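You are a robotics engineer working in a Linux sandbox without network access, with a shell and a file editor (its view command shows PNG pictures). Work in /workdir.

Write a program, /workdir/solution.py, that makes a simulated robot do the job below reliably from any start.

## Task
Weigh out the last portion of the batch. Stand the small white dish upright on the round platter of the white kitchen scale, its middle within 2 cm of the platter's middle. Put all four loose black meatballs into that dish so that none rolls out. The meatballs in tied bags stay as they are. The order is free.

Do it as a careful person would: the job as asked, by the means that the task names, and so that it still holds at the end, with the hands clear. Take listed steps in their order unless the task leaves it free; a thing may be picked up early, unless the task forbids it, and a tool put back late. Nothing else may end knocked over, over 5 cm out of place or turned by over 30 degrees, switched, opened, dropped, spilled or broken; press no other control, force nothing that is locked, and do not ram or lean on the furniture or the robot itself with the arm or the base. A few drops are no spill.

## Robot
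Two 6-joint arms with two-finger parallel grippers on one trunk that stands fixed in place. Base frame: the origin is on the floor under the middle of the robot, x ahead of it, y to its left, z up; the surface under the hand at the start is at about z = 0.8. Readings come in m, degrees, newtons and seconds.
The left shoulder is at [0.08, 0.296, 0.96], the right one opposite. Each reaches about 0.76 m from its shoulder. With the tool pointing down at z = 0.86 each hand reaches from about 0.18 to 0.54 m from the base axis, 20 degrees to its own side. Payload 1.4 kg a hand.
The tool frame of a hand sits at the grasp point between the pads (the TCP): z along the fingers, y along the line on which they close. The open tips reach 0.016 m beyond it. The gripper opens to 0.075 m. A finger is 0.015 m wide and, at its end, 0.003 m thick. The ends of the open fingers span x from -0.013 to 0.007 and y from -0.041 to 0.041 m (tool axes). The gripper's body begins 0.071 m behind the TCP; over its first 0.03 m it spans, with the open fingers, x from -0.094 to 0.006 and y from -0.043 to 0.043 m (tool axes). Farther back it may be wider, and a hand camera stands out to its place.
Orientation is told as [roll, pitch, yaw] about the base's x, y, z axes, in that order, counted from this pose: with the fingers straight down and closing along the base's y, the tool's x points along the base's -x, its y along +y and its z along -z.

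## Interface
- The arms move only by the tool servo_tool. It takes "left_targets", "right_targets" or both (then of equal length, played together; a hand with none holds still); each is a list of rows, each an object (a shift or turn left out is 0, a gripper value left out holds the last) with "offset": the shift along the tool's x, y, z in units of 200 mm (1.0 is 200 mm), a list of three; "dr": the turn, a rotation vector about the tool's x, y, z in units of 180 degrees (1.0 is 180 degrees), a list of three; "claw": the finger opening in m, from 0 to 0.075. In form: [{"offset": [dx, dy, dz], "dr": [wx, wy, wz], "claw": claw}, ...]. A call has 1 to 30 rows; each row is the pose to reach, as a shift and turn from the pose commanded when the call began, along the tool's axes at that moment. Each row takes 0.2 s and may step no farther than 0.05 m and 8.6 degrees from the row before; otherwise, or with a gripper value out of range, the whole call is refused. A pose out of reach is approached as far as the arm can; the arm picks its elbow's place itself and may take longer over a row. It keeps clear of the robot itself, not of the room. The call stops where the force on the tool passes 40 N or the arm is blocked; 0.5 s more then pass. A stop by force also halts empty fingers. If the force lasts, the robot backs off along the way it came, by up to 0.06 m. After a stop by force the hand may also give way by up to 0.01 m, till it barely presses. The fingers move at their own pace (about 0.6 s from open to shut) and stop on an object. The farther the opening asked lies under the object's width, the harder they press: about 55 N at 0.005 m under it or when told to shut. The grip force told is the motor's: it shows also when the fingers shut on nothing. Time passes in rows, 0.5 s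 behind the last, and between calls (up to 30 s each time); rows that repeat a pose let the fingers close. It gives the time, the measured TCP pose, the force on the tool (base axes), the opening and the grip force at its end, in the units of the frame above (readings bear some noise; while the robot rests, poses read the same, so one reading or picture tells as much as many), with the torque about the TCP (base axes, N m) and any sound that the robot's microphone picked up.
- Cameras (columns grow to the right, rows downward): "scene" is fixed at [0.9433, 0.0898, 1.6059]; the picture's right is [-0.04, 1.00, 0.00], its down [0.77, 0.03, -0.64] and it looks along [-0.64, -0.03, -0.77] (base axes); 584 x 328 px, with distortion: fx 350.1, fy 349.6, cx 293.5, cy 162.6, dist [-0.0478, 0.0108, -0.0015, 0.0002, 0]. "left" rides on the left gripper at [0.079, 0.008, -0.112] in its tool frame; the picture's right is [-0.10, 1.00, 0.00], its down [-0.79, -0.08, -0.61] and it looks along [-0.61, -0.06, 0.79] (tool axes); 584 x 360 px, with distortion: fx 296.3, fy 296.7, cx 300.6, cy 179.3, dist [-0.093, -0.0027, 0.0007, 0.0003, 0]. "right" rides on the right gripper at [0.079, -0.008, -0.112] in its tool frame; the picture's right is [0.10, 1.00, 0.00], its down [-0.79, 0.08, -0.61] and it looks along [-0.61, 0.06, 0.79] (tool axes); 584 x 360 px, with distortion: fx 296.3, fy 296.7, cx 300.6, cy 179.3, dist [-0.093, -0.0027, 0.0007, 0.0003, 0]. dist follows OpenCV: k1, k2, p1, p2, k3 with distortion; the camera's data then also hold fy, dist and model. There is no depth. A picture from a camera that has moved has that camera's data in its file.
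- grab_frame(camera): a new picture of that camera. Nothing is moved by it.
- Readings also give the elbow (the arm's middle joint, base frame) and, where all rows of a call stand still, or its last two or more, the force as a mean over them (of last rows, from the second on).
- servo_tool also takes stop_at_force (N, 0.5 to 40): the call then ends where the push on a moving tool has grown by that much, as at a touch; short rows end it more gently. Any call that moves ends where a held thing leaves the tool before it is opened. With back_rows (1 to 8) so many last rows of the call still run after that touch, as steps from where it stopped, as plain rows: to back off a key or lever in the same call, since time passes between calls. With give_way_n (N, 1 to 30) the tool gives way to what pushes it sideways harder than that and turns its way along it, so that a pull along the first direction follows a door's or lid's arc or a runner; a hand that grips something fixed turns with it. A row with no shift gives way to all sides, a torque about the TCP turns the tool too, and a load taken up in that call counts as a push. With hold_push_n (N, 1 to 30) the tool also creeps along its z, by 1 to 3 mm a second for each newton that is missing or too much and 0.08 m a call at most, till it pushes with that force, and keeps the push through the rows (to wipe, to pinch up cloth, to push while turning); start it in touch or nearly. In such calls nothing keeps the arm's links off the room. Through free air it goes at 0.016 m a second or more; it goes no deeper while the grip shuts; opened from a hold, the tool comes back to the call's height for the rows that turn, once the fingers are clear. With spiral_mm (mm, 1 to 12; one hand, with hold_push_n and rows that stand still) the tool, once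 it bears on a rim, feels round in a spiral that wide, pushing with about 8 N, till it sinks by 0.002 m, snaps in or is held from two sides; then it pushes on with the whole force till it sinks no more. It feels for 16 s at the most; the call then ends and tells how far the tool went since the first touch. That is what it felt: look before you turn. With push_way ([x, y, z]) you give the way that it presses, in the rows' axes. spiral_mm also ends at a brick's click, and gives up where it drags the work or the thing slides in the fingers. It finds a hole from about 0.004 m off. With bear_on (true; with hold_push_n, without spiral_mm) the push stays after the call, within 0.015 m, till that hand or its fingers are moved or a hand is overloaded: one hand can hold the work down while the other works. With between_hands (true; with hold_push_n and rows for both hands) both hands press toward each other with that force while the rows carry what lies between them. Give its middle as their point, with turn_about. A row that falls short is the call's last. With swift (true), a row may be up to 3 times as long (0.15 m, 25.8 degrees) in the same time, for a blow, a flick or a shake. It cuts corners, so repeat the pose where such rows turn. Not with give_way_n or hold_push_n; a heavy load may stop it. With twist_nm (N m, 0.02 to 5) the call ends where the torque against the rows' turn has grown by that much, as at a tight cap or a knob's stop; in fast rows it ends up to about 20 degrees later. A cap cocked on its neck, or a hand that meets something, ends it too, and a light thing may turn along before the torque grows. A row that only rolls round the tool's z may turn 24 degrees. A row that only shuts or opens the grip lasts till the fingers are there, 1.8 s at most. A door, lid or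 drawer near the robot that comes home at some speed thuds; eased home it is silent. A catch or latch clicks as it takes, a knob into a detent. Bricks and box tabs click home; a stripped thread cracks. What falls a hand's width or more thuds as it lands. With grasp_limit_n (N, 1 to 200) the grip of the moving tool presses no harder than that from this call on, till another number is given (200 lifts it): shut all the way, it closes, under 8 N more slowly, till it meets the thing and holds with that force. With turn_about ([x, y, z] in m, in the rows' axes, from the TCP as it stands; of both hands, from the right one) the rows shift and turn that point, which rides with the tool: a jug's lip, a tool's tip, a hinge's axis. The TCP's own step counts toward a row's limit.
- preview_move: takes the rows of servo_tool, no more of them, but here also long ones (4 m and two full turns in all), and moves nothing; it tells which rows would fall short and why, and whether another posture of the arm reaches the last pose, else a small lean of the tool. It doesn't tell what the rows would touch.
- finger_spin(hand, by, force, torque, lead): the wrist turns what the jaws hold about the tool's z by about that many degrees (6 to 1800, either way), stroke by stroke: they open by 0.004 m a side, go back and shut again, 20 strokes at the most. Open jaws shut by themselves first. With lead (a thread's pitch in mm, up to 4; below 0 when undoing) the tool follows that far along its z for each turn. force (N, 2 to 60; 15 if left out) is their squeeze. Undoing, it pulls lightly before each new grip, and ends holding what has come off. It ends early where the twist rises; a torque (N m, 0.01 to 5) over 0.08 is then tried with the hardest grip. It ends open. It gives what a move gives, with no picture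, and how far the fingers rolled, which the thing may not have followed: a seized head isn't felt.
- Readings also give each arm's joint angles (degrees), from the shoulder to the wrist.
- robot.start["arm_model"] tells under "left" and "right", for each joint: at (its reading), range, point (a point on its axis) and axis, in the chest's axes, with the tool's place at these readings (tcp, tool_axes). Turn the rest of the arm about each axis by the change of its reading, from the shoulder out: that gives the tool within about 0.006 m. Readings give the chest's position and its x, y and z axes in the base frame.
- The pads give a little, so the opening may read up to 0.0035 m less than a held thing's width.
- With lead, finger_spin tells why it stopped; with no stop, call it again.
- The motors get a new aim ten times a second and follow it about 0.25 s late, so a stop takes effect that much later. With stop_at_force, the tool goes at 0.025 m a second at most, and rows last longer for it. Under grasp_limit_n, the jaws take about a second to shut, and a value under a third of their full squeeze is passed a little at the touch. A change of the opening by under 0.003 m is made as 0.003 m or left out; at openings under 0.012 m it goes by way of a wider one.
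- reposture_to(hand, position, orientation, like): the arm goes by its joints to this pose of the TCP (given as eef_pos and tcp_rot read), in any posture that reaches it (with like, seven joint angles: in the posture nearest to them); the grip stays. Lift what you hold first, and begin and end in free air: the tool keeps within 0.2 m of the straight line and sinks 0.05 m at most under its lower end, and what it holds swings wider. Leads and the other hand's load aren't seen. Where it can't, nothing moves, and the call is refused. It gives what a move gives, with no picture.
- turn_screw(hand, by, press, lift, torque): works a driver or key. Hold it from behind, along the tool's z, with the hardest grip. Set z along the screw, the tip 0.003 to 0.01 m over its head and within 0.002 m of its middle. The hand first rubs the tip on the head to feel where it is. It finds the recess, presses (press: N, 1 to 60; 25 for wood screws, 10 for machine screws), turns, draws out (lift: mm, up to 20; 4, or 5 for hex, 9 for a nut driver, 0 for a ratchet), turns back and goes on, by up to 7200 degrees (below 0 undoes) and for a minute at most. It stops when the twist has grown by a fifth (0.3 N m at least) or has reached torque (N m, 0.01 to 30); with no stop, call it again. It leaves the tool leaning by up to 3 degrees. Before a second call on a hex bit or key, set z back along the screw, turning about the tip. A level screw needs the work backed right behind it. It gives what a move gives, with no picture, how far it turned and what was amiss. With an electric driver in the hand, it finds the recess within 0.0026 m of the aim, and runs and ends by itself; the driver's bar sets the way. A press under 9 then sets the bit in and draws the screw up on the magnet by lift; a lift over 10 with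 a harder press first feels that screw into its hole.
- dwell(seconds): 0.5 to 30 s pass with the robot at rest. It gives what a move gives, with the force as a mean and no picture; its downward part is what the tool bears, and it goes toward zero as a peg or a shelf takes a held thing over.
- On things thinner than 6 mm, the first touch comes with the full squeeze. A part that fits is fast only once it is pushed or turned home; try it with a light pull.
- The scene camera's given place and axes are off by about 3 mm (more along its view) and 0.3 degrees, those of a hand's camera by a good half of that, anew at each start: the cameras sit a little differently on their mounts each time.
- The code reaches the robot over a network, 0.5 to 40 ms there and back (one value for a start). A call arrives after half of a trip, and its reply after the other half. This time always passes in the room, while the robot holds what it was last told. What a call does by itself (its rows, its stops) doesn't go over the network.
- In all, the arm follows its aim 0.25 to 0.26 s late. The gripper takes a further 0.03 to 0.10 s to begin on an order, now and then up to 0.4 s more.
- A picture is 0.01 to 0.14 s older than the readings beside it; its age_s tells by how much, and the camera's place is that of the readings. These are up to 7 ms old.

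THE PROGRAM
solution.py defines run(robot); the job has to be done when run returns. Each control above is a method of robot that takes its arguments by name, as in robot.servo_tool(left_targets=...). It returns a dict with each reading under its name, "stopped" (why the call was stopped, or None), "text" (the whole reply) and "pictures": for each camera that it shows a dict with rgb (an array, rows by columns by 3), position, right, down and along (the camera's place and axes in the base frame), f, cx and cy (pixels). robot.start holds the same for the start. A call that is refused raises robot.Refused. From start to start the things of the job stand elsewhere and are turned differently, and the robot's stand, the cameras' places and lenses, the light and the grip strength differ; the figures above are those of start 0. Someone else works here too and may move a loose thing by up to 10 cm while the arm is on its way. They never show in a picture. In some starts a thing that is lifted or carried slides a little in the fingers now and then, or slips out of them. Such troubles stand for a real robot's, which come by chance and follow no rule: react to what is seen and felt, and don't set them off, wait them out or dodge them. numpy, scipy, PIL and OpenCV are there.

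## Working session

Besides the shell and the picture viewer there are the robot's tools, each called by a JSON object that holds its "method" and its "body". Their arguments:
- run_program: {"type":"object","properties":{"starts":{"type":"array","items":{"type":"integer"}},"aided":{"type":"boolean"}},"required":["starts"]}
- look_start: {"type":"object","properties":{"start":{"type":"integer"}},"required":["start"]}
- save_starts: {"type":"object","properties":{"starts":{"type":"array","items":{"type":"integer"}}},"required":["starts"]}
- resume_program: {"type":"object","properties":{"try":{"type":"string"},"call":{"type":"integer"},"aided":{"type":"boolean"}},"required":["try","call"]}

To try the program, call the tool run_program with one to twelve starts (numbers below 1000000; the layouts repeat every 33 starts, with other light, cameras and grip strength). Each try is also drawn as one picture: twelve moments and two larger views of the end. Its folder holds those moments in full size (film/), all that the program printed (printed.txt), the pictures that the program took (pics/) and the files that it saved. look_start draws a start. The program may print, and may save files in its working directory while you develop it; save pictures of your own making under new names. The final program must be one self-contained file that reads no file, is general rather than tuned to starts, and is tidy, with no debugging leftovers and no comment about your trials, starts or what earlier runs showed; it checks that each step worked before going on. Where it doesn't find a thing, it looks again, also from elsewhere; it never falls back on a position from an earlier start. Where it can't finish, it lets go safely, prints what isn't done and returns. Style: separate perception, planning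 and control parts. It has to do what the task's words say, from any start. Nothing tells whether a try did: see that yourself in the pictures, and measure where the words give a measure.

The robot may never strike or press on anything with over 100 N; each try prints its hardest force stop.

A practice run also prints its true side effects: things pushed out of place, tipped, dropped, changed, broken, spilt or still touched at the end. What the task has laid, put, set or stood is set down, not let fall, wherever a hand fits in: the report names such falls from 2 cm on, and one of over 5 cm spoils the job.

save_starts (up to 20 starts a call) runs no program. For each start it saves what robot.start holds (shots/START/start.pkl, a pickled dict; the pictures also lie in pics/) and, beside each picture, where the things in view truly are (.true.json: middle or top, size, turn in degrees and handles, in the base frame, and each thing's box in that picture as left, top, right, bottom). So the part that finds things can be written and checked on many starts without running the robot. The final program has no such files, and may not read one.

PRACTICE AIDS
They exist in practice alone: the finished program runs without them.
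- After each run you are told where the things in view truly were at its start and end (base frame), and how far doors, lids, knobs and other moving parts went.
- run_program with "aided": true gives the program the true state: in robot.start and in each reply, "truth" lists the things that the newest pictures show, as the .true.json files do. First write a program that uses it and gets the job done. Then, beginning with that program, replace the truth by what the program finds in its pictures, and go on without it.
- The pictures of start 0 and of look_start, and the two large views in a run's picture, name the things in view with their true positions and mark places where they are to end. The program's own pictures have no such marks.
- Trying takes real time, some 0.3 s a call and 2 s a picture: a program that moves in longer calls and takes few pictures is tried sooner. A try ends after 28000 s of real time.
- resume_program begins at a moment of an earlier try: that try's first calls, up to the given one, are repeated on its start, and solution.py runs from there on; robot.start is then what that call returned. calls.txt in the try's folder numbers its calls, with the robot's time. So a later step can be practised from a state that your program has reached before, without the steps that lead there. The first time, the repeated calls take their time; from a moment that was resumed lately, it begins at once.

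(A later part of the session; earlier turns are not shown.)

View /workdir/view/a.png

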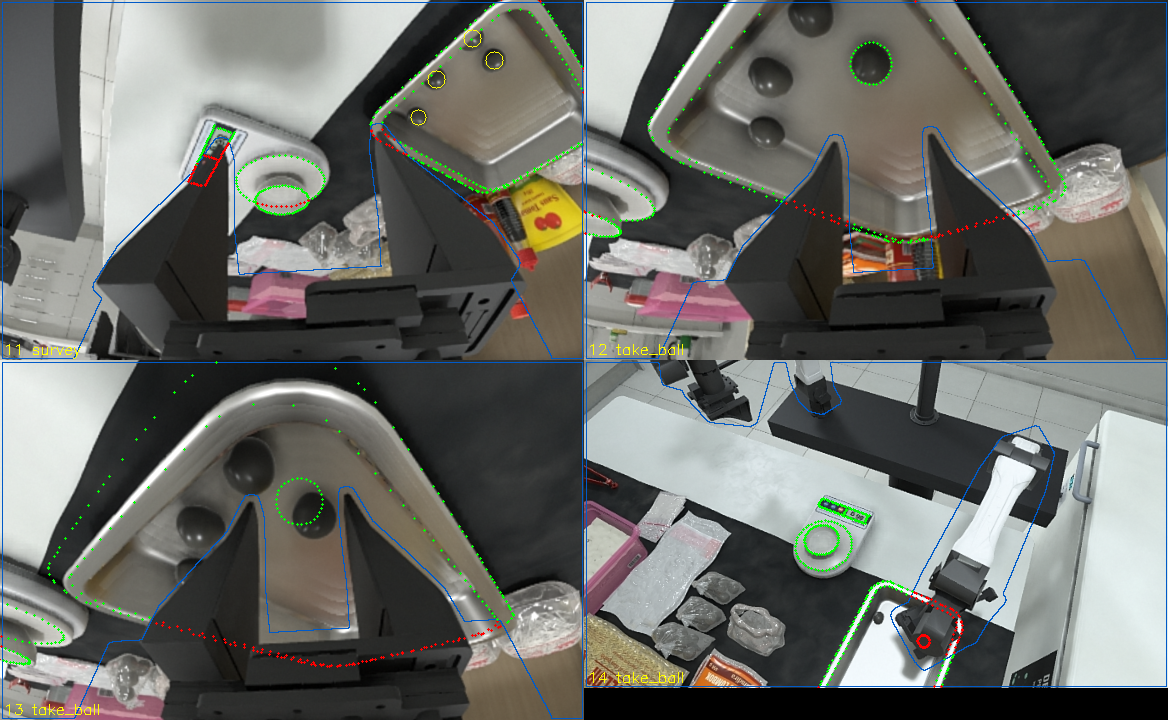

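```bash
cd /workdir/dev && cat build.sh && wc -l src/* && cat src/a_base.py src/b_perception.py
```

```text
#!/bin/bash
cd /workdir/dev
python3 - "$@" <<'P'
import sys,glob
parts=[open(f).read().strip('\n') for f in sorted(glob.glob('src/*.py'))]
s='\n\n\n'.join(parts)+'\n'
if 'final' not in sys.argv: s+=open('debug_tail.py').read()
for extra in sys.argv[1:]:
    if extra.endswith('.py'): s+=open(extra).read()
compile(s,'solution.py','exec'); open('../solution.py','w').write(s); print(len(s.split('\n')),'lines')
P
  209 src/a_base.py
  339 src/b_perception.py
  184 src/c_eyes.py
  210 src/d_planning.py
  116 src/e_control.py
  304 src/f_job.py
 1362 total
"""Stand the small dish on the scale's platter and set the four loose meatballs into it.

The left arm does the job and the right arm stays out of its way. The parts are:
  models      the shapes of the things and of the hand, and the arm's kinematics
  perception  finds the things in pictures and learns how far the arm's readings are off
  planning    picks reachable grips and paths that keep clear of the things
  control     moves an arm through the play of its joints
  job         looks, does the next step, checks it, and repeats
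Lengths are in metres, joint angles in degrees, and places in the base frame.
"""
import copy
import itertools
from collections import namedtuple

import cv2
import numpy as np
from scipy import fft
from scipy.spatial.transform import Rotation

# ======================================================================== models

TABLE = 0.8
UP = np.array([0.0, 0.0, 1.0])
DOWN_POSE = np.diag([-1.0, 1.0, -1.0])
WORK_AREA = ((0.18, 0.98), (-0.45, 0.44))
SIDE_LIMIT, SIDE_HEIGHT = 0.4, 0.94
PARKING = np.array([0.27, -0.4, 1.0])
NO_POINTS = np.zeros((0, 3))
SHOULDER = np.eye(6)[1]

BALL_COUNT = 4
BALL_RADIUS = 0.013
DISH_RADIUS, DISH_HEIGHT = 0.042, 0.03
DISH_WALL, DISH_FLOOR = 0.0025, 0.008
DISH_SECTION = np.array([(0, 0.0068), (0.0285, 0.0068), (0.0358, 0.0145), (0.0392, 0.022), (0.0408, 0.029)])
PLATTER_RADIUS, PLATTER_HEIGHT = 0.0697, 0.0378
SCALE_BOX, SCALE_OFFSET, SCALE_HEIGHT = (0.114, 0.08, 0.02), -0.035, 0.032
TRAY_BOX, TRAY_OPENING, TRAY_HEIGHT = (0.1628, 0.1113, 0.0415), (0.1502, 0.0977, 0.029), 0.048
TRAY_SECTION = np.array([(0, 0.046), (0.002, 0.0485), (0.014, 0.0485), (0.024, 0.005), (0.028, 0.0)])
TRAY_FLOOR = 0.0015

# A finger in the tool frame: z, x of its far edge, thickness. Its near face is flat.
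FINGER = np.array([(0.016, -0.005, 0.0025), (0.0, -0.017, 0.0045), (-0.012, -0.026, 0.0065),
                   (-0.03, -0.039, 0.014), (-0.05, -0.062, 0.022), (-0.064, -0.094, 0.023)])
FINGER_FACE = 0.0065
FULLY_OPEN = 0.075

# Where a ball's centre and the dish's rim lie in the tool frame when they are held. The dish is
# pinched by the thin top of its wall alone, since the wall thickens to a wedge farther down.
BALL_GRIP, RIM_GRIP = np.array([-0.002, 0.0, 0.009]), np.array([-0.002, 0.0, 0.006])
RIM_POINT, RIM_SLOPE = np.array([DISH_RADIUS - DISH_WALL / 2, 0.0, DISH_HEIGHT]), 10.0


def unit(v):
    return v / np.maximum(np.linalg.norm(v, axis=-1, keepdims=True), 1e-12)


def turn(rotvec):
    """Rotation matrices of rotation vectors in degrees."""
    rotvec = np.asarray(rotvec, float)
    matrices = Rotation.from_rotvec(np.radians(rotvec).reshape(-1, 3)).as_matrix()
    return matrices.reshape(rotvec.shape[:-1] + (3, 3))


def turn_about(axis, degrees):
    return turn(np.asarray(degrees, float)[..., None] * np.eye(3)[axis])


def rotvec_of(matrix):
    """Rotation vectors in radians."""
    return Rotation.from_matrix(matrix.reshape(-1, 3, 3)).as_rotvec().reshape(matrix.shape[:-1])


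def tool_axes(heading, pitch, lean=0.0):
    """The tool's axes with the fingers swung forward by pitch and sideways by lean."""
    return turn_about(2, heading) @ turn_about(0, lean) @ turn_about(1, -np.asarray(pitch)) @ DOWN_POSE


def axes_of(pose):
    """A thing's pose is x, y, z of its foot, its tilt about x and y, and its yaw."""
    return turn([pose[3], pose[4], 0.0]) @ turn_about(2, pose[5])


def to_base(pose, points):
    return points @ axes_of(pose).T + pose[:3]


def to_local(pose, points):
    return (points - pose[:3]) @ axes_of(pose)


def standing(x, y, z=TABLE, yaw=0.0):
    return np.array([x, y, z, 0.0, 0.0, yaw])


def box_distance(xy, box):
    """Signed distance from a rounded rectangle given as half length, half width, corner radius."""
    d = np.abs(xy[..., :2]) - (np.array(box[:2]) - box[2])
    return np.linalg.norm(np.maximum(d, 0), axis=-1) + np.minimum(d.max(-1), 0) - box[2]


def section_distance(a, b, section):
    """Distance of the points (a, b) from a polyline."""
    best = np.full(np.shape(a), np.inf)
    for start, step in zip(section[:-1], np.diff(section, axis=0)):
        da, db = a - start[0], b - start[1]
        t = np.clip((da * step[0] + db * step[1]) / (step @ step), 0, 1)
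        best = np.minimum(best, np.hypot(da - t * step[0], db - t * step[1]))
    return best


def finger_points(opening, levels):
    """Points on both fingers in the tool frame, as [finger, level, point, xyz]."""
    far = np.interp(-levels, -FINGER[:, 0], FINGER[:, 1])
    thick = np.interp(-levels, -FINGER[:, 0], FINGER[:, 2])
    across = np.array([0, 0.5, 1, 0, 0.5, 1])
    outer = np.array([0, 0, 0, 1, 1, 0.8])
    x = FINGER_FACE + (far - FINGER_FACE)[:, None] * across
    y = opening / 2 + thick[:, None] * outer
    finger = np.stack([x, y, np.broadcast_to(levels[:, None], x.shape)], -1)
    return np.stack([finger, finger * [1, -1, 1]])


def hand_points(opening):
    """Points on the fingers, the gripper's body and the camera with its stalk, in the tool frame."""
    body = [(x, y, z) for x in (-0.094, -0.044, 0.0065) for y in np.linspace(-0.055, 0.055, 7)
            for z in (-0.07, -0.09)]
    stalk = [(x, 0.005, -0.125) for x in np.linspace(-0.01, 0.07, 7)]
    camera = [(0.086 + x, 0.009 + y, -0.121 + z) for x in (-0.015, 0, 0.015) for y in (-0.015, 0.015)
              for z in (-0.015, 0, 0.015)]
    fingers = finger_points(opening, np.linspace(0.016, -0.064, 15)).reshape(-1, 3)
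    return np.vstack([fingers, body, stalk, camera])


def arm_parts(kinematics, joints, opening):
    """The links, the gripper and the fingers of an arm, each as points of a convex body."""
    tcp, tool, _, knuckles = kinematics.chain(joints)
    corners = np.vstack([np.eye(3), -np.eye(3)])
    links = [np.vstack([a + 0.06 * corners, b + 0.06 * corners]) for a, b in zip(knuckles[:-1], knuckles[1:])]
    return links + [hand_points(opening) @ tool.T + tcp]


class Kinematics:
    """An arm as its readings tell it. Every method takes one set of joint angles or a batch."""

    ELBOW_LEAST = 27.0
    HOME = np.array([0.0, 27.0, 93.0, 60.0, 90.0, 0.0])

    def __init__(self, start, hand):
        model = start['arm_model'][hand]
        chest, origin = np.array(start['chest axes'], float).T, np.array(start['chest position'])
        self.used = [i for i, axis in enumerate(model['axis']) if any(axis)]
        self.at = np.array(model['at'])[self.used]
        self.points = np.array(model['point'])[self.used] @ chest.T + origin
        self.axes = unit(np.array(model['axis'])[self.used] @ chest.T)
        self.tcp = chest @ np.array(model['tcp']) + origin
        self.tool = Rotation.from_matrix(chest @ np.array(model['tool_axes']).T).as_matrix()
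        self.low, self.high = (np.array(model['range'], float)[self.used] + [4.0, -4.0]).T
        self.low[2] = self.ELBOW_LEAST

    def chain(self, q):
        """The TCP, the tool's axes, and each joint's axis and point."""
        turns = turn((q - self.at)[..., None] * self.axes)
        rot, shift, axes, points = np.eye(3), np.zeros(q.shape[:-1] + (3,)), [], []
        for i, point in enumerate(self.points):
            points.append(rot @ point + shift)
            rot = rot @ turns[..., i, :, :]
            shift = points[-1] - rot @ point
            axes.append(rot @ self.axes[i])
        return rot @ self.tcp + shift, rot @ self.tool, np.stack(axes, -2), np.stack(points, -2)

    def forward(self, q):
        return self.chain(q)[:2]

    def inverse(self, position, axes, seed=None):
        """Joint angles for tool poses, and whether each pose is within reach."""
        q = np.broadcast_to(self.HOME if seed is None else seed, np.shape(position)[:-1] + (6,)).copy()
        for _ in range(40):
            tcp, tool, joint_axes, joint_points = self.chain(q)
            error = np.concatenate([position - tcp, 0.2 * rotvec_of(axes @ np.swapaxes(tool, -1, -2))], -1)
            reached = np.linalg.norm(error, axis=-1) < 2e-4
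            if reached.all():
                break
            rows = np.concatenate([np.cross(joint_axes, tcp[..., None, :] - joint_points), 0.2 * joint_axes], -1)
            normal = rows @ np.swapaxes(rows, -1, -2) + 1e-5 * np.eye(6)
            step = np.degrees(np.linalg.solve(normal, rows @ error[..., None])[..., 0])
            step /= np.maximum(1, np.abs(step).max(-1, keepdims=True) / 20)
            q = np.clip(q + step, self.low, self.high)
        return q, reached

    def at_ease(self, q):
        """Whether joint angles leave some travel for corrections."""
        margin = np.array([3.0, 3.0, 9.0, 3.0, 3.0, 6.0])
        return np.all((q > self.low + margin) & (q < self.high - margin), -1)

    def corrected(self, offsets, shift, twist):
        """The arm with offsets on its joints' readings, a shift of the whole and a twist of the tool."""
        arm = copy.copy(self)
        arm.at = self.at - offsets
        shift = shift + self.forward(self.HOME)[0] - arm.forward(self.HOME)[0]
        arm.points, arm.tcp, arm.tool = self.points + shift, self.tcp + shift, self.tool @ turn(twist)
        return arm

    def heading(self, position):
        """The direction from the shoulder to a place."""
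        d = np.asarray(position) - self.points[0]
        return np.degrees(np.arctan2(d[..., 1], d[..., 0]))


# ==================================================================== perception

# Edge points of a thing in its own frame. Seen from the camera along a tangent, the right side is
# the darker one where the sign is 1, the lighter one where it is -1, and either where it is 0.
Outline = namedtuple('Outline', 'points tangents signs')


def join(*outlines):
    return Outline(*(np.concatenate(part) for part in zip(*outlines)))


def ring(count):
    angles = (np.arange(count) + 0.5) * 2 * np.pi / count
    return np.stack([np.cos(angles), np.sin(angles), np.zeros(count)], -1)


def circle_outline(radius, z, sign, count):
    return Outline(radius * ring(count) + z * UP, np.cross(UP, ring(count)), np.full(count, sign))


def line_outline(start, end, sign, count):
    tangent = unit(np.subtract(end, start))
    return Outline(np.linspace(start, end, count), np.tile(tangent, (count, 1)), np.full(count, sign))


def box_outline(box, z, sign, spacing):
    a, b, radius = box[0] - box[2], box[1] - box[2], box[2]
    corners = circle_outline(radius, z, sign, 4 * round(np.pi * radius / 2 / spacing))
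    corners.points[:, :2] += np.sign(corners.points[:, :2]) * [a, b]
    sides = [line_outline((s * a, s * box[1], z), (-s * a, s * box[1], z), sign, round(2 * a / spacing))
             for s in (-1, 1)]
    ends = [line_outline((s * box[0], -s * b, z), (s * box[0], s * b, z), sign, round(2 * b / spacing))
            for s in (-1, 1)]
    return join(corners, *sides, *ends)


def key_strip_outline(z=0.0286):
    return join(line_outline((-0.129, -0.07, z), (-0.129, 0.066, z), 1, 36),
                line_outline((-0.1025, -0.07, z), (-0.1025, 0.066, z), -1, 36),
                line_outline((-0.124, 0.003, z), (-0.107, 0.003, z), 1, 8),
                line_outline((-0.124, 0.064, z), (-0.107, 0.064, z), -1, 6),
                line_outline((-0.124, -0.0735, z), (-0.107, -0.0735, z), -1, 8))


def fingertip_outline():
    """The edges of the open fingers as the hand's camera sees them, in the tool frame."""
    corners = np.array([(0.0065, 0.044, -0.012), (0.0065, 0.04, 0.0145), (0.004, 0.0378, 0.0155),
                        (-0.0065, 0.0375, 0.014), (-0.026, 0.0375, -0.012)])
    return join(*(line_outline(a * (1, side, 1), b * (1, side, 1), -side, count)
                  for side in (1, -1) for a, b, count in zip(corners[:-1], corners[1:], (12, 3, 8, 8))))


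OUTLINES = {
    'tray': join(box_outline(TRAY_BOX, 0.046, 1, 0.011), box_outline(TRAY_BOX, 0.046, 0, 0.016),
                 box_outline(TRAY_OPENING, TRAY_HEIGHT, -1, 0.011)),
    'scale': join(circle_outline(PLATTER_RADIUS, PLATTER_HEIGHT, 1, 50), key_strip_outline()),
    'dish': circle_outline(DISH_RADIUS - DISH_WALL / 2, DISH_HEIGHT, 0, 60),
    'ball': circle_outline(BALL_RADIUS, 0.0, -1, 32),
    'fingers': fingertip_outline(),
}
ROUGHNESS = {'tray': 0.0005, 'scale': 0.0005, 'dish': 0.001, 'ball': 0.0012, 'fingers': 0.0002}
RIMS = {'tray': (TRAY_OPENING, 0.013, TRAY_HEIGHT), 'dish': ((DISH_RADIUS - DISH_WALL,) * 3, DISH_WALL, DISH_HEIGHT)}


class View:
    """One picture with its camera. A hand's picture has the arm's joint readings and is placed in the tool frame."""

    def __init__(self, picture, joints=None):
        self.joints = joints
        self.position = np.array(picture['position'], float)
        self.axes = Rotation.from_matrix(np.array([picture[k] for k in ('right', 'down', 'along')]).T).as_matrix()
        self.focal = np.array([picture['f'], picture.get('fy', picture['f'])])
        self.centre = np.array([picture['cx'], picture['cy']])
        self.dist = np.array(picture.get('dist', np.zeros(5)), float)
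        self.light = np.log(picture['rgb'].astype(np.float32).mean(2) + 15)
        self.free = np.zeros(self.light.shape, np.uint8)
        self.free[2:-2, 2:-2] = 1

    def placed(self, position, axes):
        view = copy.copy(self)
        view.position, view.axes = position, axes
        return view

    def project(self, points):
        local = (points - self.position) @ self.axes
        depth = np.maximum(local[..., 2], 1e-4)
        x, y = local[..., 0] / depth, local[..., 1] / depth
        r2 = np.minimum(x * x + y * y, 2.5)
        k1, k2, p1, p2, k3 = self.dist
        gain = 1 + r2 * (k1 + r2 * (k2 + r2 * k3))
        return np.stack([x * gain + 2 * p1 * x * y + p2 * (r2 + 2 * x * x),
                         y * gain + p1 * (r2 + 2 * y * y) + 2 * p2 * x * y], -1) * self.focal + self.centre

    def scale(self, points):
        """Pixels per metre at these points."""
        return self.focal[0] / np.linalg.norm(points - self.position, axis=-1)

    def facing(self, points):
        """Axes at these points whose z points at the camera."""
        z = unit(self.position - points)
        x = unit(np.cross(z, self.axes[:, 1]))
        return np.stack([x, np.cross(z, x), z], -1)

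    def sees(self, points):
        """Whether points fall within the picture and clear of the robot."""
        return sample(self.free, self.project(points), cv2.INTER_NEAREST) > 0

    def cover(self, points, margin):
        """Leave out the part of the picture that a convex body takes up."""
        points = points[(points - self.position) @ self.axes[:, 2] > 0.01]
        if len(points):
            hull = cv2.convexHull(np.clip(self.project(points), -4000, 4000).round().astype(np.int32))
            cv2.fillConvexPoly(self.free, hull, 0)
            cv2.polylines(self.free, [hull], True, 0, 2 * margin)

    def gradient(self, blur):
        smooth = cv2.GaussianBlur(self.light, (0, 0), blur)
        return np.dstack([cv2.Sobel(smooth, -1, 1, 0), cv2.Sobel(smooth, -1, 0, 1)]) * (blur / 8)

    def flat_slopes(self, grid, faint):
        """Slopes of brightness over a level grid, as complex numbers whose size saturates above faint."""
        flat = cv2.GaussianBlur(sample(self.light, self.project(grid)), (0, 0), 0.8)
        slope = (cv2.Sobel(flat, -1, 0, 1) + 1j * cv2.Sobel(flat, -1, 1, 0)) / 8 * self.sees(grid)
        return (slope / (np.abs(slope) + faint)).astype(np.complex64)


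def sample(image, pixels, interpolation=cv2.INTER_LINEAR):
    flat = np.clip(pixels, -9999, 9999).astype(np.float32).reshape(-1, 2)
    padded = np.resize(flat, (len(flat) // 1024 + 1, 1024, 2))
    values = cv2.remap(image, padded, None, interpolation)
    return values.reshape(-1, *image.shape[2:])[:len(flat)].reshape(pixels.shape[:-1] + image.shape[2:])


GRID_STEP = 0.002


def ground_grid(z, area=WORK_AREA):
    x, y = np.meshgrid(np.arange(*area[0], GRID_STEP), np.arange(*area[1], GRID_STEP), indexing='ij')
    return np.stack([x, y, np.full_like(x, z)], -1)


def best_place(grid, scores, foot, yaw=0.0):
    x, y, _ = grid[np.unravel_index(scores.argmax(), scores.shape)]
    return scores.max(), standing(x, y, foot, yaw)


def search_outline(view, name, yaws):
    """The score and the pose of the best fit of an outline anywhere on the table."""
    points, tangents, signs = OUTLINES[name]
    grid = ground_grid(TABLE)
    size = [cv2.getOptimalDFTSize(n + int(np.linalg.norm(points, axis=1).max() / GRID_STEP)) for n in grid.shape[:2]]
    layers = []
    for z, signed in set(zip(points[:, 2], signs != 0)):
        slopes = view.flat_slopes(grid + z * UP, 0.04)
        field = slopes if signed else slopes ** 2 / (np.abs(slopes) + 1e-6)
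        layers.append(((points[:, 2] == z) & ((signs != 0) == signed), fft.fft2(field, size)))
    found = []
    for yaw in yaws:
        rot = turn_about(2, yaw).T
        cells = np.round(points @ rot / GRID_STEP).astype(int)[:, :2]
        lefts = tangents @ rot @ [1j, -1, 0]
        weights = np.where(signs == 0, lefts ** 2, signs * lefts) / len(signs)
        total = 0
        for members, spectrum in layers:
            kernel = np.zeros(size, np.complex64)
            np.add.at(kernel, tuple(cells[members].T), weights[members])
            total = total + spectrum * np.conj(fft.fft2(kernel))
        found.append(best_place(grid, fft.ifft2(total).real[:grid.shape[0], :grid.shape[1]], TABLE, yaw))
    return max(found, key=lambda pair: pair[0])


def search_dish(view, foot, allowed):
    """The score and the pose of the ring of the dish's size whose weaker half is clearest."""
    grid = ground_grid(foot + DISH_HEIGHT)
    slopes = view.flat_slopes(grid, 0.004)
    votes = []
    for x, y, _ in ring(24):
        across = slopes * np.complex64(x - 1j * y)
        radial = np.abs(across.real) - np.abs(across.imag)
        radii = (DISH_RADIUS + np.array([-0.004, -0.002, 0, 0.002])) / GRID_STEP
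        votes.append(np.max([np.roll(radial, (-round(r * x), -round(r * y)), (0, 1)) for r in radii], 0))
    return best_place(grid, np.sort(votes, 0)[:12].mean(0) * allowed(grid), foot)


def edge_strength(slope, signs):
    return np.where(signs == 0, np.abs(slope), -slope * signs)


def nearest_edges(gradient, pixels, normals, signs, reach):
    """How far along its normal the strongest edge within reach lies from each pixel, and how clear it is."""
    offsets = reach[:, None] * np.linspace(-1, 1, 33)
    slopes = sample(gradient, pixels[:, None] + offsets[..., None] * normals[:, None], cv2.INTER_CUBIC)
    strength = edge_strength((slopes * normals[:, None]).sum(-1), signs[:, None])
    best = strength.argmax(1)
    clear = np.tanh(np.maximum(strength.max(1) - 0.005, 0) / 0.02) * (best % 32 > 0)
    return offsets[np.arange(len(best)), best], clear


def align_edges(view, pixels, normals, signs, motions):
    """The mix of the possible motions of these pixels that lays them best on edges, by random search."""
    random = np.random.default_rng(0)
    _, sizes, ways = np.linalg.svd(np.einsum('nik,ni->nk', motions, normals), full_matrices=False)
    ways = ways[sizes > np.sqrt(len(pixels)) * 0.6]
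    motions = (motions @ ways.T).reshape(len(pixels) * 2, len(ways))
    mean, spread = np.zeros(len(ways)), np.eye(len(ways))
    for _ in range(14 if len(ways) else 0):
        mixes = random.multivariate_normal(mean, spread, 1200)
        moves = (mixes @ motions.T).reshape(len(mixes), -1, 2)
        blur = np.clip(0.4 * (moves * normals).sum(-1).std(0).mean(), 1.0, 6.0)
        slopes = sample(view.gradient(blur) * view.free[..., None], pixels + moves)
        strength = np.tanh(edge_strength((slopes * normals).sum(-1), signs) / 0.1) * np.where(signs == 0, 0.7, 1)
        best = mixes[np.argsort((mixes ** 2).sum(1) * 0.7 - strength.sum(1))[:60]]
        mean, spread = best.mean(0), np.atleast_2d(np.cov(best.T)) * 1.3
    return mean @ ways


def spread_of(shift, turned):
    return np.concatenate([np.broadcast_to(shift, 3), np.broadcast_to(turned, 3)])


class Estimate:
    """A Kalman filter over the errors of the arm and the cameras, and over the poses of the things."""

    ERRORS = {'joints': np.array([0.7, 1.0, 0.8, 3.5, 1.8, 1.8]), 'arm': spread_of(0.004, 0.4),
              'mount': spread_of((0.0015, 0.0015, 0.002), 0.2), 'scene': spread_of((0.003, 0.003, 0.006), 0.3)}
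    DRIFT = {'arm': spread_of(0.0016, 0.4), 'scene': spread_of(0.0002, 0.0),
             'dish': spread_of((0.0015, 0.0015, 0.0), 0.0)}
    FRESH = {'tray': spread_of((0.008, 0.008, 0.0005), (0.1, 0.1, 2.5)),
             'scale': spread_of((0.008, 0.008, 0.0005), (0.1, 0.1, 2.5)),
             'dish': spread_of((0.005, 0.005, 0.0007), (0.5, 0.5, 0.0)),
             'ball': spread_of((0.003, 0.003, 0.001), 0.0)}
    IN_HAND = spread_of(0.005, (8.0, 8.0, 0.0))
    ROWS = {name: i for i, name in enumerate([*ERRORS, *FRESH])}

    def __init__(self, kinematics):
        self.kinematics = kinematics
        self.state = np.zeros((len(self.ROWS), 6))
        self.cov = np.diag(np.concatenate([*self.ERRORS.values(), *self.FRESH.values()]) ** 2)
        self.known = set()

    def __getitem__(self, name):
        return self.state[self.ROWS[name]].copy()

    def place(self, name, pose, spread=None):
        """Start anew with a thing at about this pose."""
        block = slice(6 * self.ROWS[name], 6 * self.ROWS[name] + 6)
        self.state[self.ROWS[name]] = pose
        self.cov[block, :] = self.cov[:, block] = 0
        self.cov[block, block] = np.diag((self.FRESH[name] if spread is None else spread) ** 2)
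        self.known.add(name)

    def loosen(self, name, spread):
        block = slice(6 * self.ROWS[name], 6 * self.ROWS[name] + 6)
        self.cov[block, block] += np.diag(spread ** 2)

    def moved(self, step):
        other = copy.copy(self)
        other.state = self.state + step.reshape(-1, 6)
        return other

    def arm(self):
        """The kinematics that tell where the tool truly is."""
        return self.kinematics.corrected(self['joints'], self['arm'][:3], self['arm'][3:])

    def camera(self, view):
        """The view with its camera where it truly is."""
        error = self['scene' if view.joints is None else 'mount']
        position, axes = view.position + view.axes @ error[:3], view.axes @ turn(error[3:])
        if view.joints is not None:
            tcp, tool = self.arm().forward(view.joints)
            position, axes = tcp + tool @ position, tool @ axes
        return view.placed(position, axes)

    def in_sight(self, camera, points):
        """Whether the camera sees these points past the robot and past the rims of the tray and the dish."""
        visible = camera.sees(points)
        for name in self.known & set(RIMS):
            opening, width, height = RIMS[name]
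            local, eye = to_local(self[name], points), to_local(self[name], camera.position)
            at_rim = local + (eye - local) * ((height - local[..., 2:]) / (eye[2] - local[..., 2:]))
            gap = box_distance(at_rim, opening)
            visible &= (local[..., 2] > height - 0.004) | np.where(box_distance(local, opening) < 0, gap < 0, gap > width)
        return visible

    def edges(self, view, names):
        """The camera, and the points and tangents of these things' outlines in the base frame."""
        camera, points, tangents = self.camera(view), [], []
        for name in names:
            if name == 'fingers':
                origin, axes = self.arm().forward(view.joints)
            else:
                origin = self[name][:3]
                axes = camera.facing(origin) if name == 'ball' else axes_of(self[name])
            points.append(OUTLINES[name].points @ axes.T + origin)
            tangents.append(OUTLINES[name].tangents @ axes.T)
        return camera, np.vstack(points), np.vstack(tangents)

    def linearised(self, view, names, root):
        """The outlines' pixels, their normals, how root's columns move them, their visibility and their scale."""
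        camera, points, tangents = self.edges(view, names)
        pixels = camera.project(points)
        normals = unit(camera.project(points + 1e-4 * tangents) - pixels)[:, ::-1] * [-1, 1]
        shifted = [self.moved(0.01 * column).edges(view, names) for column in root.T]
        motions = np.stack([(other.project(moved) - pixels) / 0.01 for other, moved, _ in shifted], -1)
        return pixels, normals, motions, self.in_sight(camera, points), camera.scale(points)

    def fitted(self, view, names):
        """The estimate after this picture, and for each thing in sight the share of its outline that fits."""
        owners = np.concatenate([np.full(len(OUTLINES[name].signs), i) for i, name in enumerate(names)])
        signs = np.concatenate([OUTLINES[name].signs for name in names])
        roughness = np.array([ROUGHNESS[name] for name in names])[owners]
        sizes = np.sqrt(np.diag(self.cov)) + 1e-12
        values, vectors = np.linalg.eigh(self.cov / np.outer(sizes, sizes))
        root = sizes[:, None] * vectors[:, values > 1e-9] * np.sqrt(values[values > 1e-9])
        count = root.shape[1]
        pixels, normals, motions, visible, _ = self.linearised(view, names, root)
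        if not visible.any():
            return self, {}
        mix = np.zeros(count + len(names))
        mix[:count] = align_edges(view, pixels[visible], normals[visible], signs[visible], motions[visible])
        pixels, normals, motions, visible, scale = self.moved(root @ mix[:count]).linearised(view, names, root)
        noise = np.hypot(0.5, roughness * scale)
        swelling = np.eye(len(names))[owners] * noise[:, None] * 0.7
        rows = np.hstack([np.einsum('nik,ni->nk', motions, normals), swelling])
        gradient, origin = view.gradient(0.9), mix.copy()
        for slack in (3.0, 2.0, 1.0, 1.0):
            shift = rows @ (mix - origin)
            offsets, clear = nearest_edges(gradient, pixels + shift[:, None] * normals, normals, signs, slack + 2 * noise)
            target = offsets + rows @ mix
            for _ in range(3):
                misfit = (target - rows @ mix) / noise
                weights = 0.3 * visible * clear / (1 + misfit ** 2) / noise ** 2
                information = np.eye(len(mix)) + rows.T @ (rows * weights[:, None])
                mix = np.linalg.solve(information, rows.T @ (weights * target))
        result = self.moved(root @ mix[:count])
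        result.cov = root @ np.linalg.inv(information)[:count, :count] @ root.T
        fits = clear * (np.abs(misfit) < 1.5)
        return result, {name: fits[visible & (owners == i)].mean() for i, name in enumerate(names)
                        if visible[owners == i].mean() > 0.3}
```

```bash
cd /workdir/dev && cat src/c_eyes.py
```

```text
def resting_spots(estimate, place):
    """A grid of the centres that a ball can have in the tray, or elsewhere on the table."""
    spots = ground_grid(TABLE + BALL_RADIUS).reshape(-1, 3)
    from_rim = box_distance(to_local(estimate['tray'], spots), TRAY_OPENING)
    if place == 'tray':
        return spots[from_rim < -0.018] + TRAY_FLOOR * UP
    on_scale = to_local(estimate['scale'], spots)
    spots[box_distance(on_scale - [SCALE_OFFSET, 0, 0], SCALE_BOX) < -0.005, 2] += SCALE_HEIGHT
    spots[np.linalg.norm(on_scale[:, :2], axis=1) < PLATTER_RADIUS, 2] = TABLE + PLATTER_HEIGHT + BALL_RADIUS
    return spots[(from_rim > 0.005) & (np.linalg.norm((spots - estimate['dish'][:3])[:, :2], axis=1) > 0.036)]


def ball_outlines(camera, centres, radius, count=20):
    return centres[:, None] + radius * ring(count) @ np.swapaxes(camera.facing(centres), 1, 2)


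def share_in_sight(estimate, camera, centres):
    return estimate.in_sight(camera, ball_outlines(camera, centres, BALL_RADIUS)).mean(1)


def ball_scores(estimate, camera, spots):
    """How much of a sharp outline of a ball's size each spot has, less what is light within it."""
    outlines = ball_outlines(camera, spots, BALL_RADIUS)
    visible = estimate.in_sight(camera, outlines)
    centres = camera.project(spots)[:, None]
    spokes = camera.project(outlines) - centres
    ways, gradient, votes = unit(spokes), camera.gradient(1.0), 0
    for share in np.linspace(0.8, 1.2, 7):
        slopes = sample(gradient, centres + share * spokes)
        outward = (slopes * ways).sum(-1) - np.abs(slopes[..., 0] * ways[..., 1] - slopes[..., 1] * ways[..., 0])
        votes = np.maximum(votes, np.tanh(outward / 0.07) * (1 - 5 * (share - 1) ** 2))
    core = np.median(sample(camera.light, centres + 0.4 * spokes), axis=1, keepdims=True)
    light = np.clip((sample(camera.light, centres + 0.7 * spokes) - core - 0.25) / 0.3, 0, 1)
    return ((votes - 1.5 * light) * visible).sum(1) / np.maximum(visible.sum(1), 14)


def find_balls(estimate, camera, spots, least):
    """The centres of the balls at these spots that score at least that much, the clearest first."""
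    spots = spots[estimate.in_sight(camera, spots)]
    cores = np.median(sample(camera.light, camera.project(ball_outlines(camera, spots, 0.5 * BALL_RADIUS, 8))), axis=1)
    spots = spots[cores < np.percentile(camera.light, 90) - 0.65]
    scores, found = ball_scores(estimate, camera, spots), []
    while scores.max(initial=0) > least:
        distances = np.linalg.norm(spots - spots[scores.argmax()], axis=1)
        weights = np.maximum(scores - 0.85 * scores.max(), 0) * (distances < 0.006)
        found.append((weights @ spots / weights.sum(), scores.max()))
        scores = scores * (distances > 1.5 * BALL_RADIUS)
    return found


def find_balls_in_dish(estimate, camera, most):
    """The centres, in the dish's frame, of at most so many balls that best cover what is dark inside the dish."""
    dish, grid = estimate['dish'], ground_grid(0.0, ((-0.05, 0.051),) * 2).reshape(-1, 3)
    radii = np.linalg.norm(grid, axis=1)
    mouth = to_base(dish, grid[radii < DISH_RADIUS - 0.004] + DISH_HEIGHT * UP)
    mouth = mouth[camera.sees(mouth)]
    around = to_base(dish, grid[np.abs(radii - DISH_RADIUS) < 0.003] + DISH_HEIGHT * UP)
    white = np.percentile(sample(camera.light, camera.project(around)), 70)
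    dark = np.clip((white - 0.6 - sample(camera.light, camera.project(mouth))) / 0.15, -1, 1)
    spots = grid[radii < 0.0255] + (DISH_FLOOR + BALL_RADIUS) * UP
    rays, offsets = unit(mouth - camera.position), to_base(dish, spots) - camera.position
    covers = (offsets ** 2).sum(1)[:, None] - (offsets @ rays.T) ** 2 < (0.95 * BALL_RADIUS) ** 2
    apart = np.linalg.norm(spots[:, None] - spots, axis=-1) > 1.7 * BALL_RADIUS
    price = 0.25 * np.pi * (BALL_RADIUS / GRID_STEP) ** 2

    def with_best_added(chosen):
        gains = covers @ (dark * ~covers[chosen].any(0)) * apart[chosen].all(0)
        return chosen + [gains.argmax()] if gains.max() > price and len(chosen) < most else chosen

    trials = []
    for first in np.flatnonzero(covers @ dark > price)[::5] if most > 0 else ():
        chosen = [first]
        for _ in range(BALL_COUNT - 1):
            chosen = with_best_added(chosen)
        for _ in range(2 * BALL_COUNT):
            chosen = with_best_added(chosen[1:])
        trials.append(chosen)
    return spots[max(trials, key=lambda chosen: dark @ covers[chosen].any(0) - price * len(chosen), default=[])]


def cover_hand(view, tcp, axes, opening):
    """Leave the gripper out of its own camera's picture."""
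    body = np.array([(x, y, z) for x in (-0.094, 0.0065) for y in (-0.055, 0.055) for z in (-0.064, -0.09)])
    for levels in (FINGER[:3, 0], FINGER[2:, 0]):
        for finger in finger_points(opening, levels):
            view.cover(finger.reshape(-1, 3) @ axes.T + tcp, 5)
    view.cover(body @ axes.T + tcp, 5)


class Eyes:
    """Takes pictures and keeps the estimate up to date with them."""

    FITS = {'scale': 0.45, 'tray': 0.36, 'dish': 0.45, 'ball': 0.33}
    CLEAR_BALL = 0.48

    def __init__(self, robot, arm, other_arm):
        self.robot, self.arm, self.other_arm = robot, arm, other_arm
        self.estimate = Estimate(arm.kinematics)
        view, (tcp, tool) = View(robot.start['pictures']['left']), arm.kinematics.forward(arm.joints)
        self.mount = (view.position - tcp) @ tool, tool.T @ view.axes

    def take(self, camera, hidden):
        """A new picture in which the robot is covered, and with it these points of the tool frame."""
        picture = self.robot.grab_frame(camera=camera)['pictures'][camera]
        if camera == 'scene':
            view = View(picture)
            self.estimate.loosen('scene', Estimate.DRIFT['scene'])
            for part in (arm_parts(self.estimate.arm(), self.arm.joints, self.arm.opening)
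                         + arm_parts(self.other_arm.kinematics, self.other_arm.joints, FULLY_OPEN)):
                self.estimate.camera(view).cover(part, 3)
            return view
        view = View(picture, self.arm.joints).placed(*self.mount)
        self.estimate.loosen('arm', Estimate.DRIFT['arm'])
        if self.arm.opening > FULLY_OPEN - 0.0005:
            fitted, fits = self.estimate.fitted(view, ['fingers'])
            if fits.get('fingers', 0) > 0.7:
                self.estimate = fitted
        tcp, axes = self.estimate.arm().forward(view.joints)
        cover_hand(self.estimate.camera(view), tcp, axes, self.arm.opening)
        self.estimate.camera(view).cover(hidden @ axes.T + tcp, 8)
        return view

    def track(self, view):
        """Correct the estimate by the things that fit the picture; give those and the ones that don't fit."""
        names, missed = sorted(self.estimate.known), set()
        while names:
            fitted, fits = self.estimate.fitted(view, names)
            worst = min(fits, key=lambda name: fits[name] - self.FITS[name], default=None)
            if worst is None or fits[worst] >= self.FITS[worst]:
                self.estimate = fitted
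                return set(fits), missed
            names.remove(worst)
            missed.add(worst)
        return set(), missed

    def search(self, view, name):
        """Look for a thing all over the table, and forget it if it isn't found."""
        camera = self.estimate.camera(view)
        self.estimate.known.discard(name)
        if name != 'dish':
            score, pose = search_outline(camera, name, range(-180, 180, 4) if name == 'scale' else range(-90, 90, 3))
        elif 'scale' in self.estimate.known:
            def from_scale(grid):
                return box_distance(to_local(self.estimate['scale'], grid) - [SCALE_OFFSET, 0, 0], SCALE_BOX)
            score, pose = max(search_dish(camera, TABLE, lambda grid: from_scale(grid) > 0.02),
                              search_dish(camera, TABLE + PLATTER_HEIGHT, lambda grid: from_scale(grid) < 0),
                              key=lambda pair: pair[0])
        else:
            return
        if score > {'scale': 0.45, 'tray': 0.33, 'dish': 0.65}[name]:
            self.estimate.place(name, pose)

    def look(self, camera, search=False, hidden=NO_POINTS):
        """Take a picture and learn from it. With search, things that are unknown or have moved are sought."""
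        view = self.take(camera, hidden)
        self.estimate.loosen('dish', Estimate.DRIFT['dish'])
        before = copy.deepcopy(self.estimate)
        seen, missed = self.track(view)
        wanted = [name for name in ('scale', 'tray', 'dish')
                  if name not in self.estimate.known or (name in missed and camera == 'scene')]
        if search and wanted:
            self.estimate = before
            for name in wanted:
                self.search(view, name)
            seen, missed = self.track(view)
            self.estimate.known -= missed & set(wanted)
        return Sight(self.estimate.camera(view), seen, missed)

    def balls(self, sights, place):
        """The centres of the balls at that place that any of these sights shows."""
        spots, balls = resting_spots(self.estimate, place), []
        for sight in sights:
            for centre, _ in find_balls(self.estimate, sight.camera, spots, self.CLEAR_BALL):
                if all(np.linalg.norm(centre - other) > 1.5 * BALL_RADIUS for other in balls):
                    balls.append(centre)
        return balls

    def balls_in_dish(self, sight, most):
        return find_balls_in_dish(self.estimate, sight.camera, most)


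Sight = namedtuple('Sight', 'camera seen missed')
```

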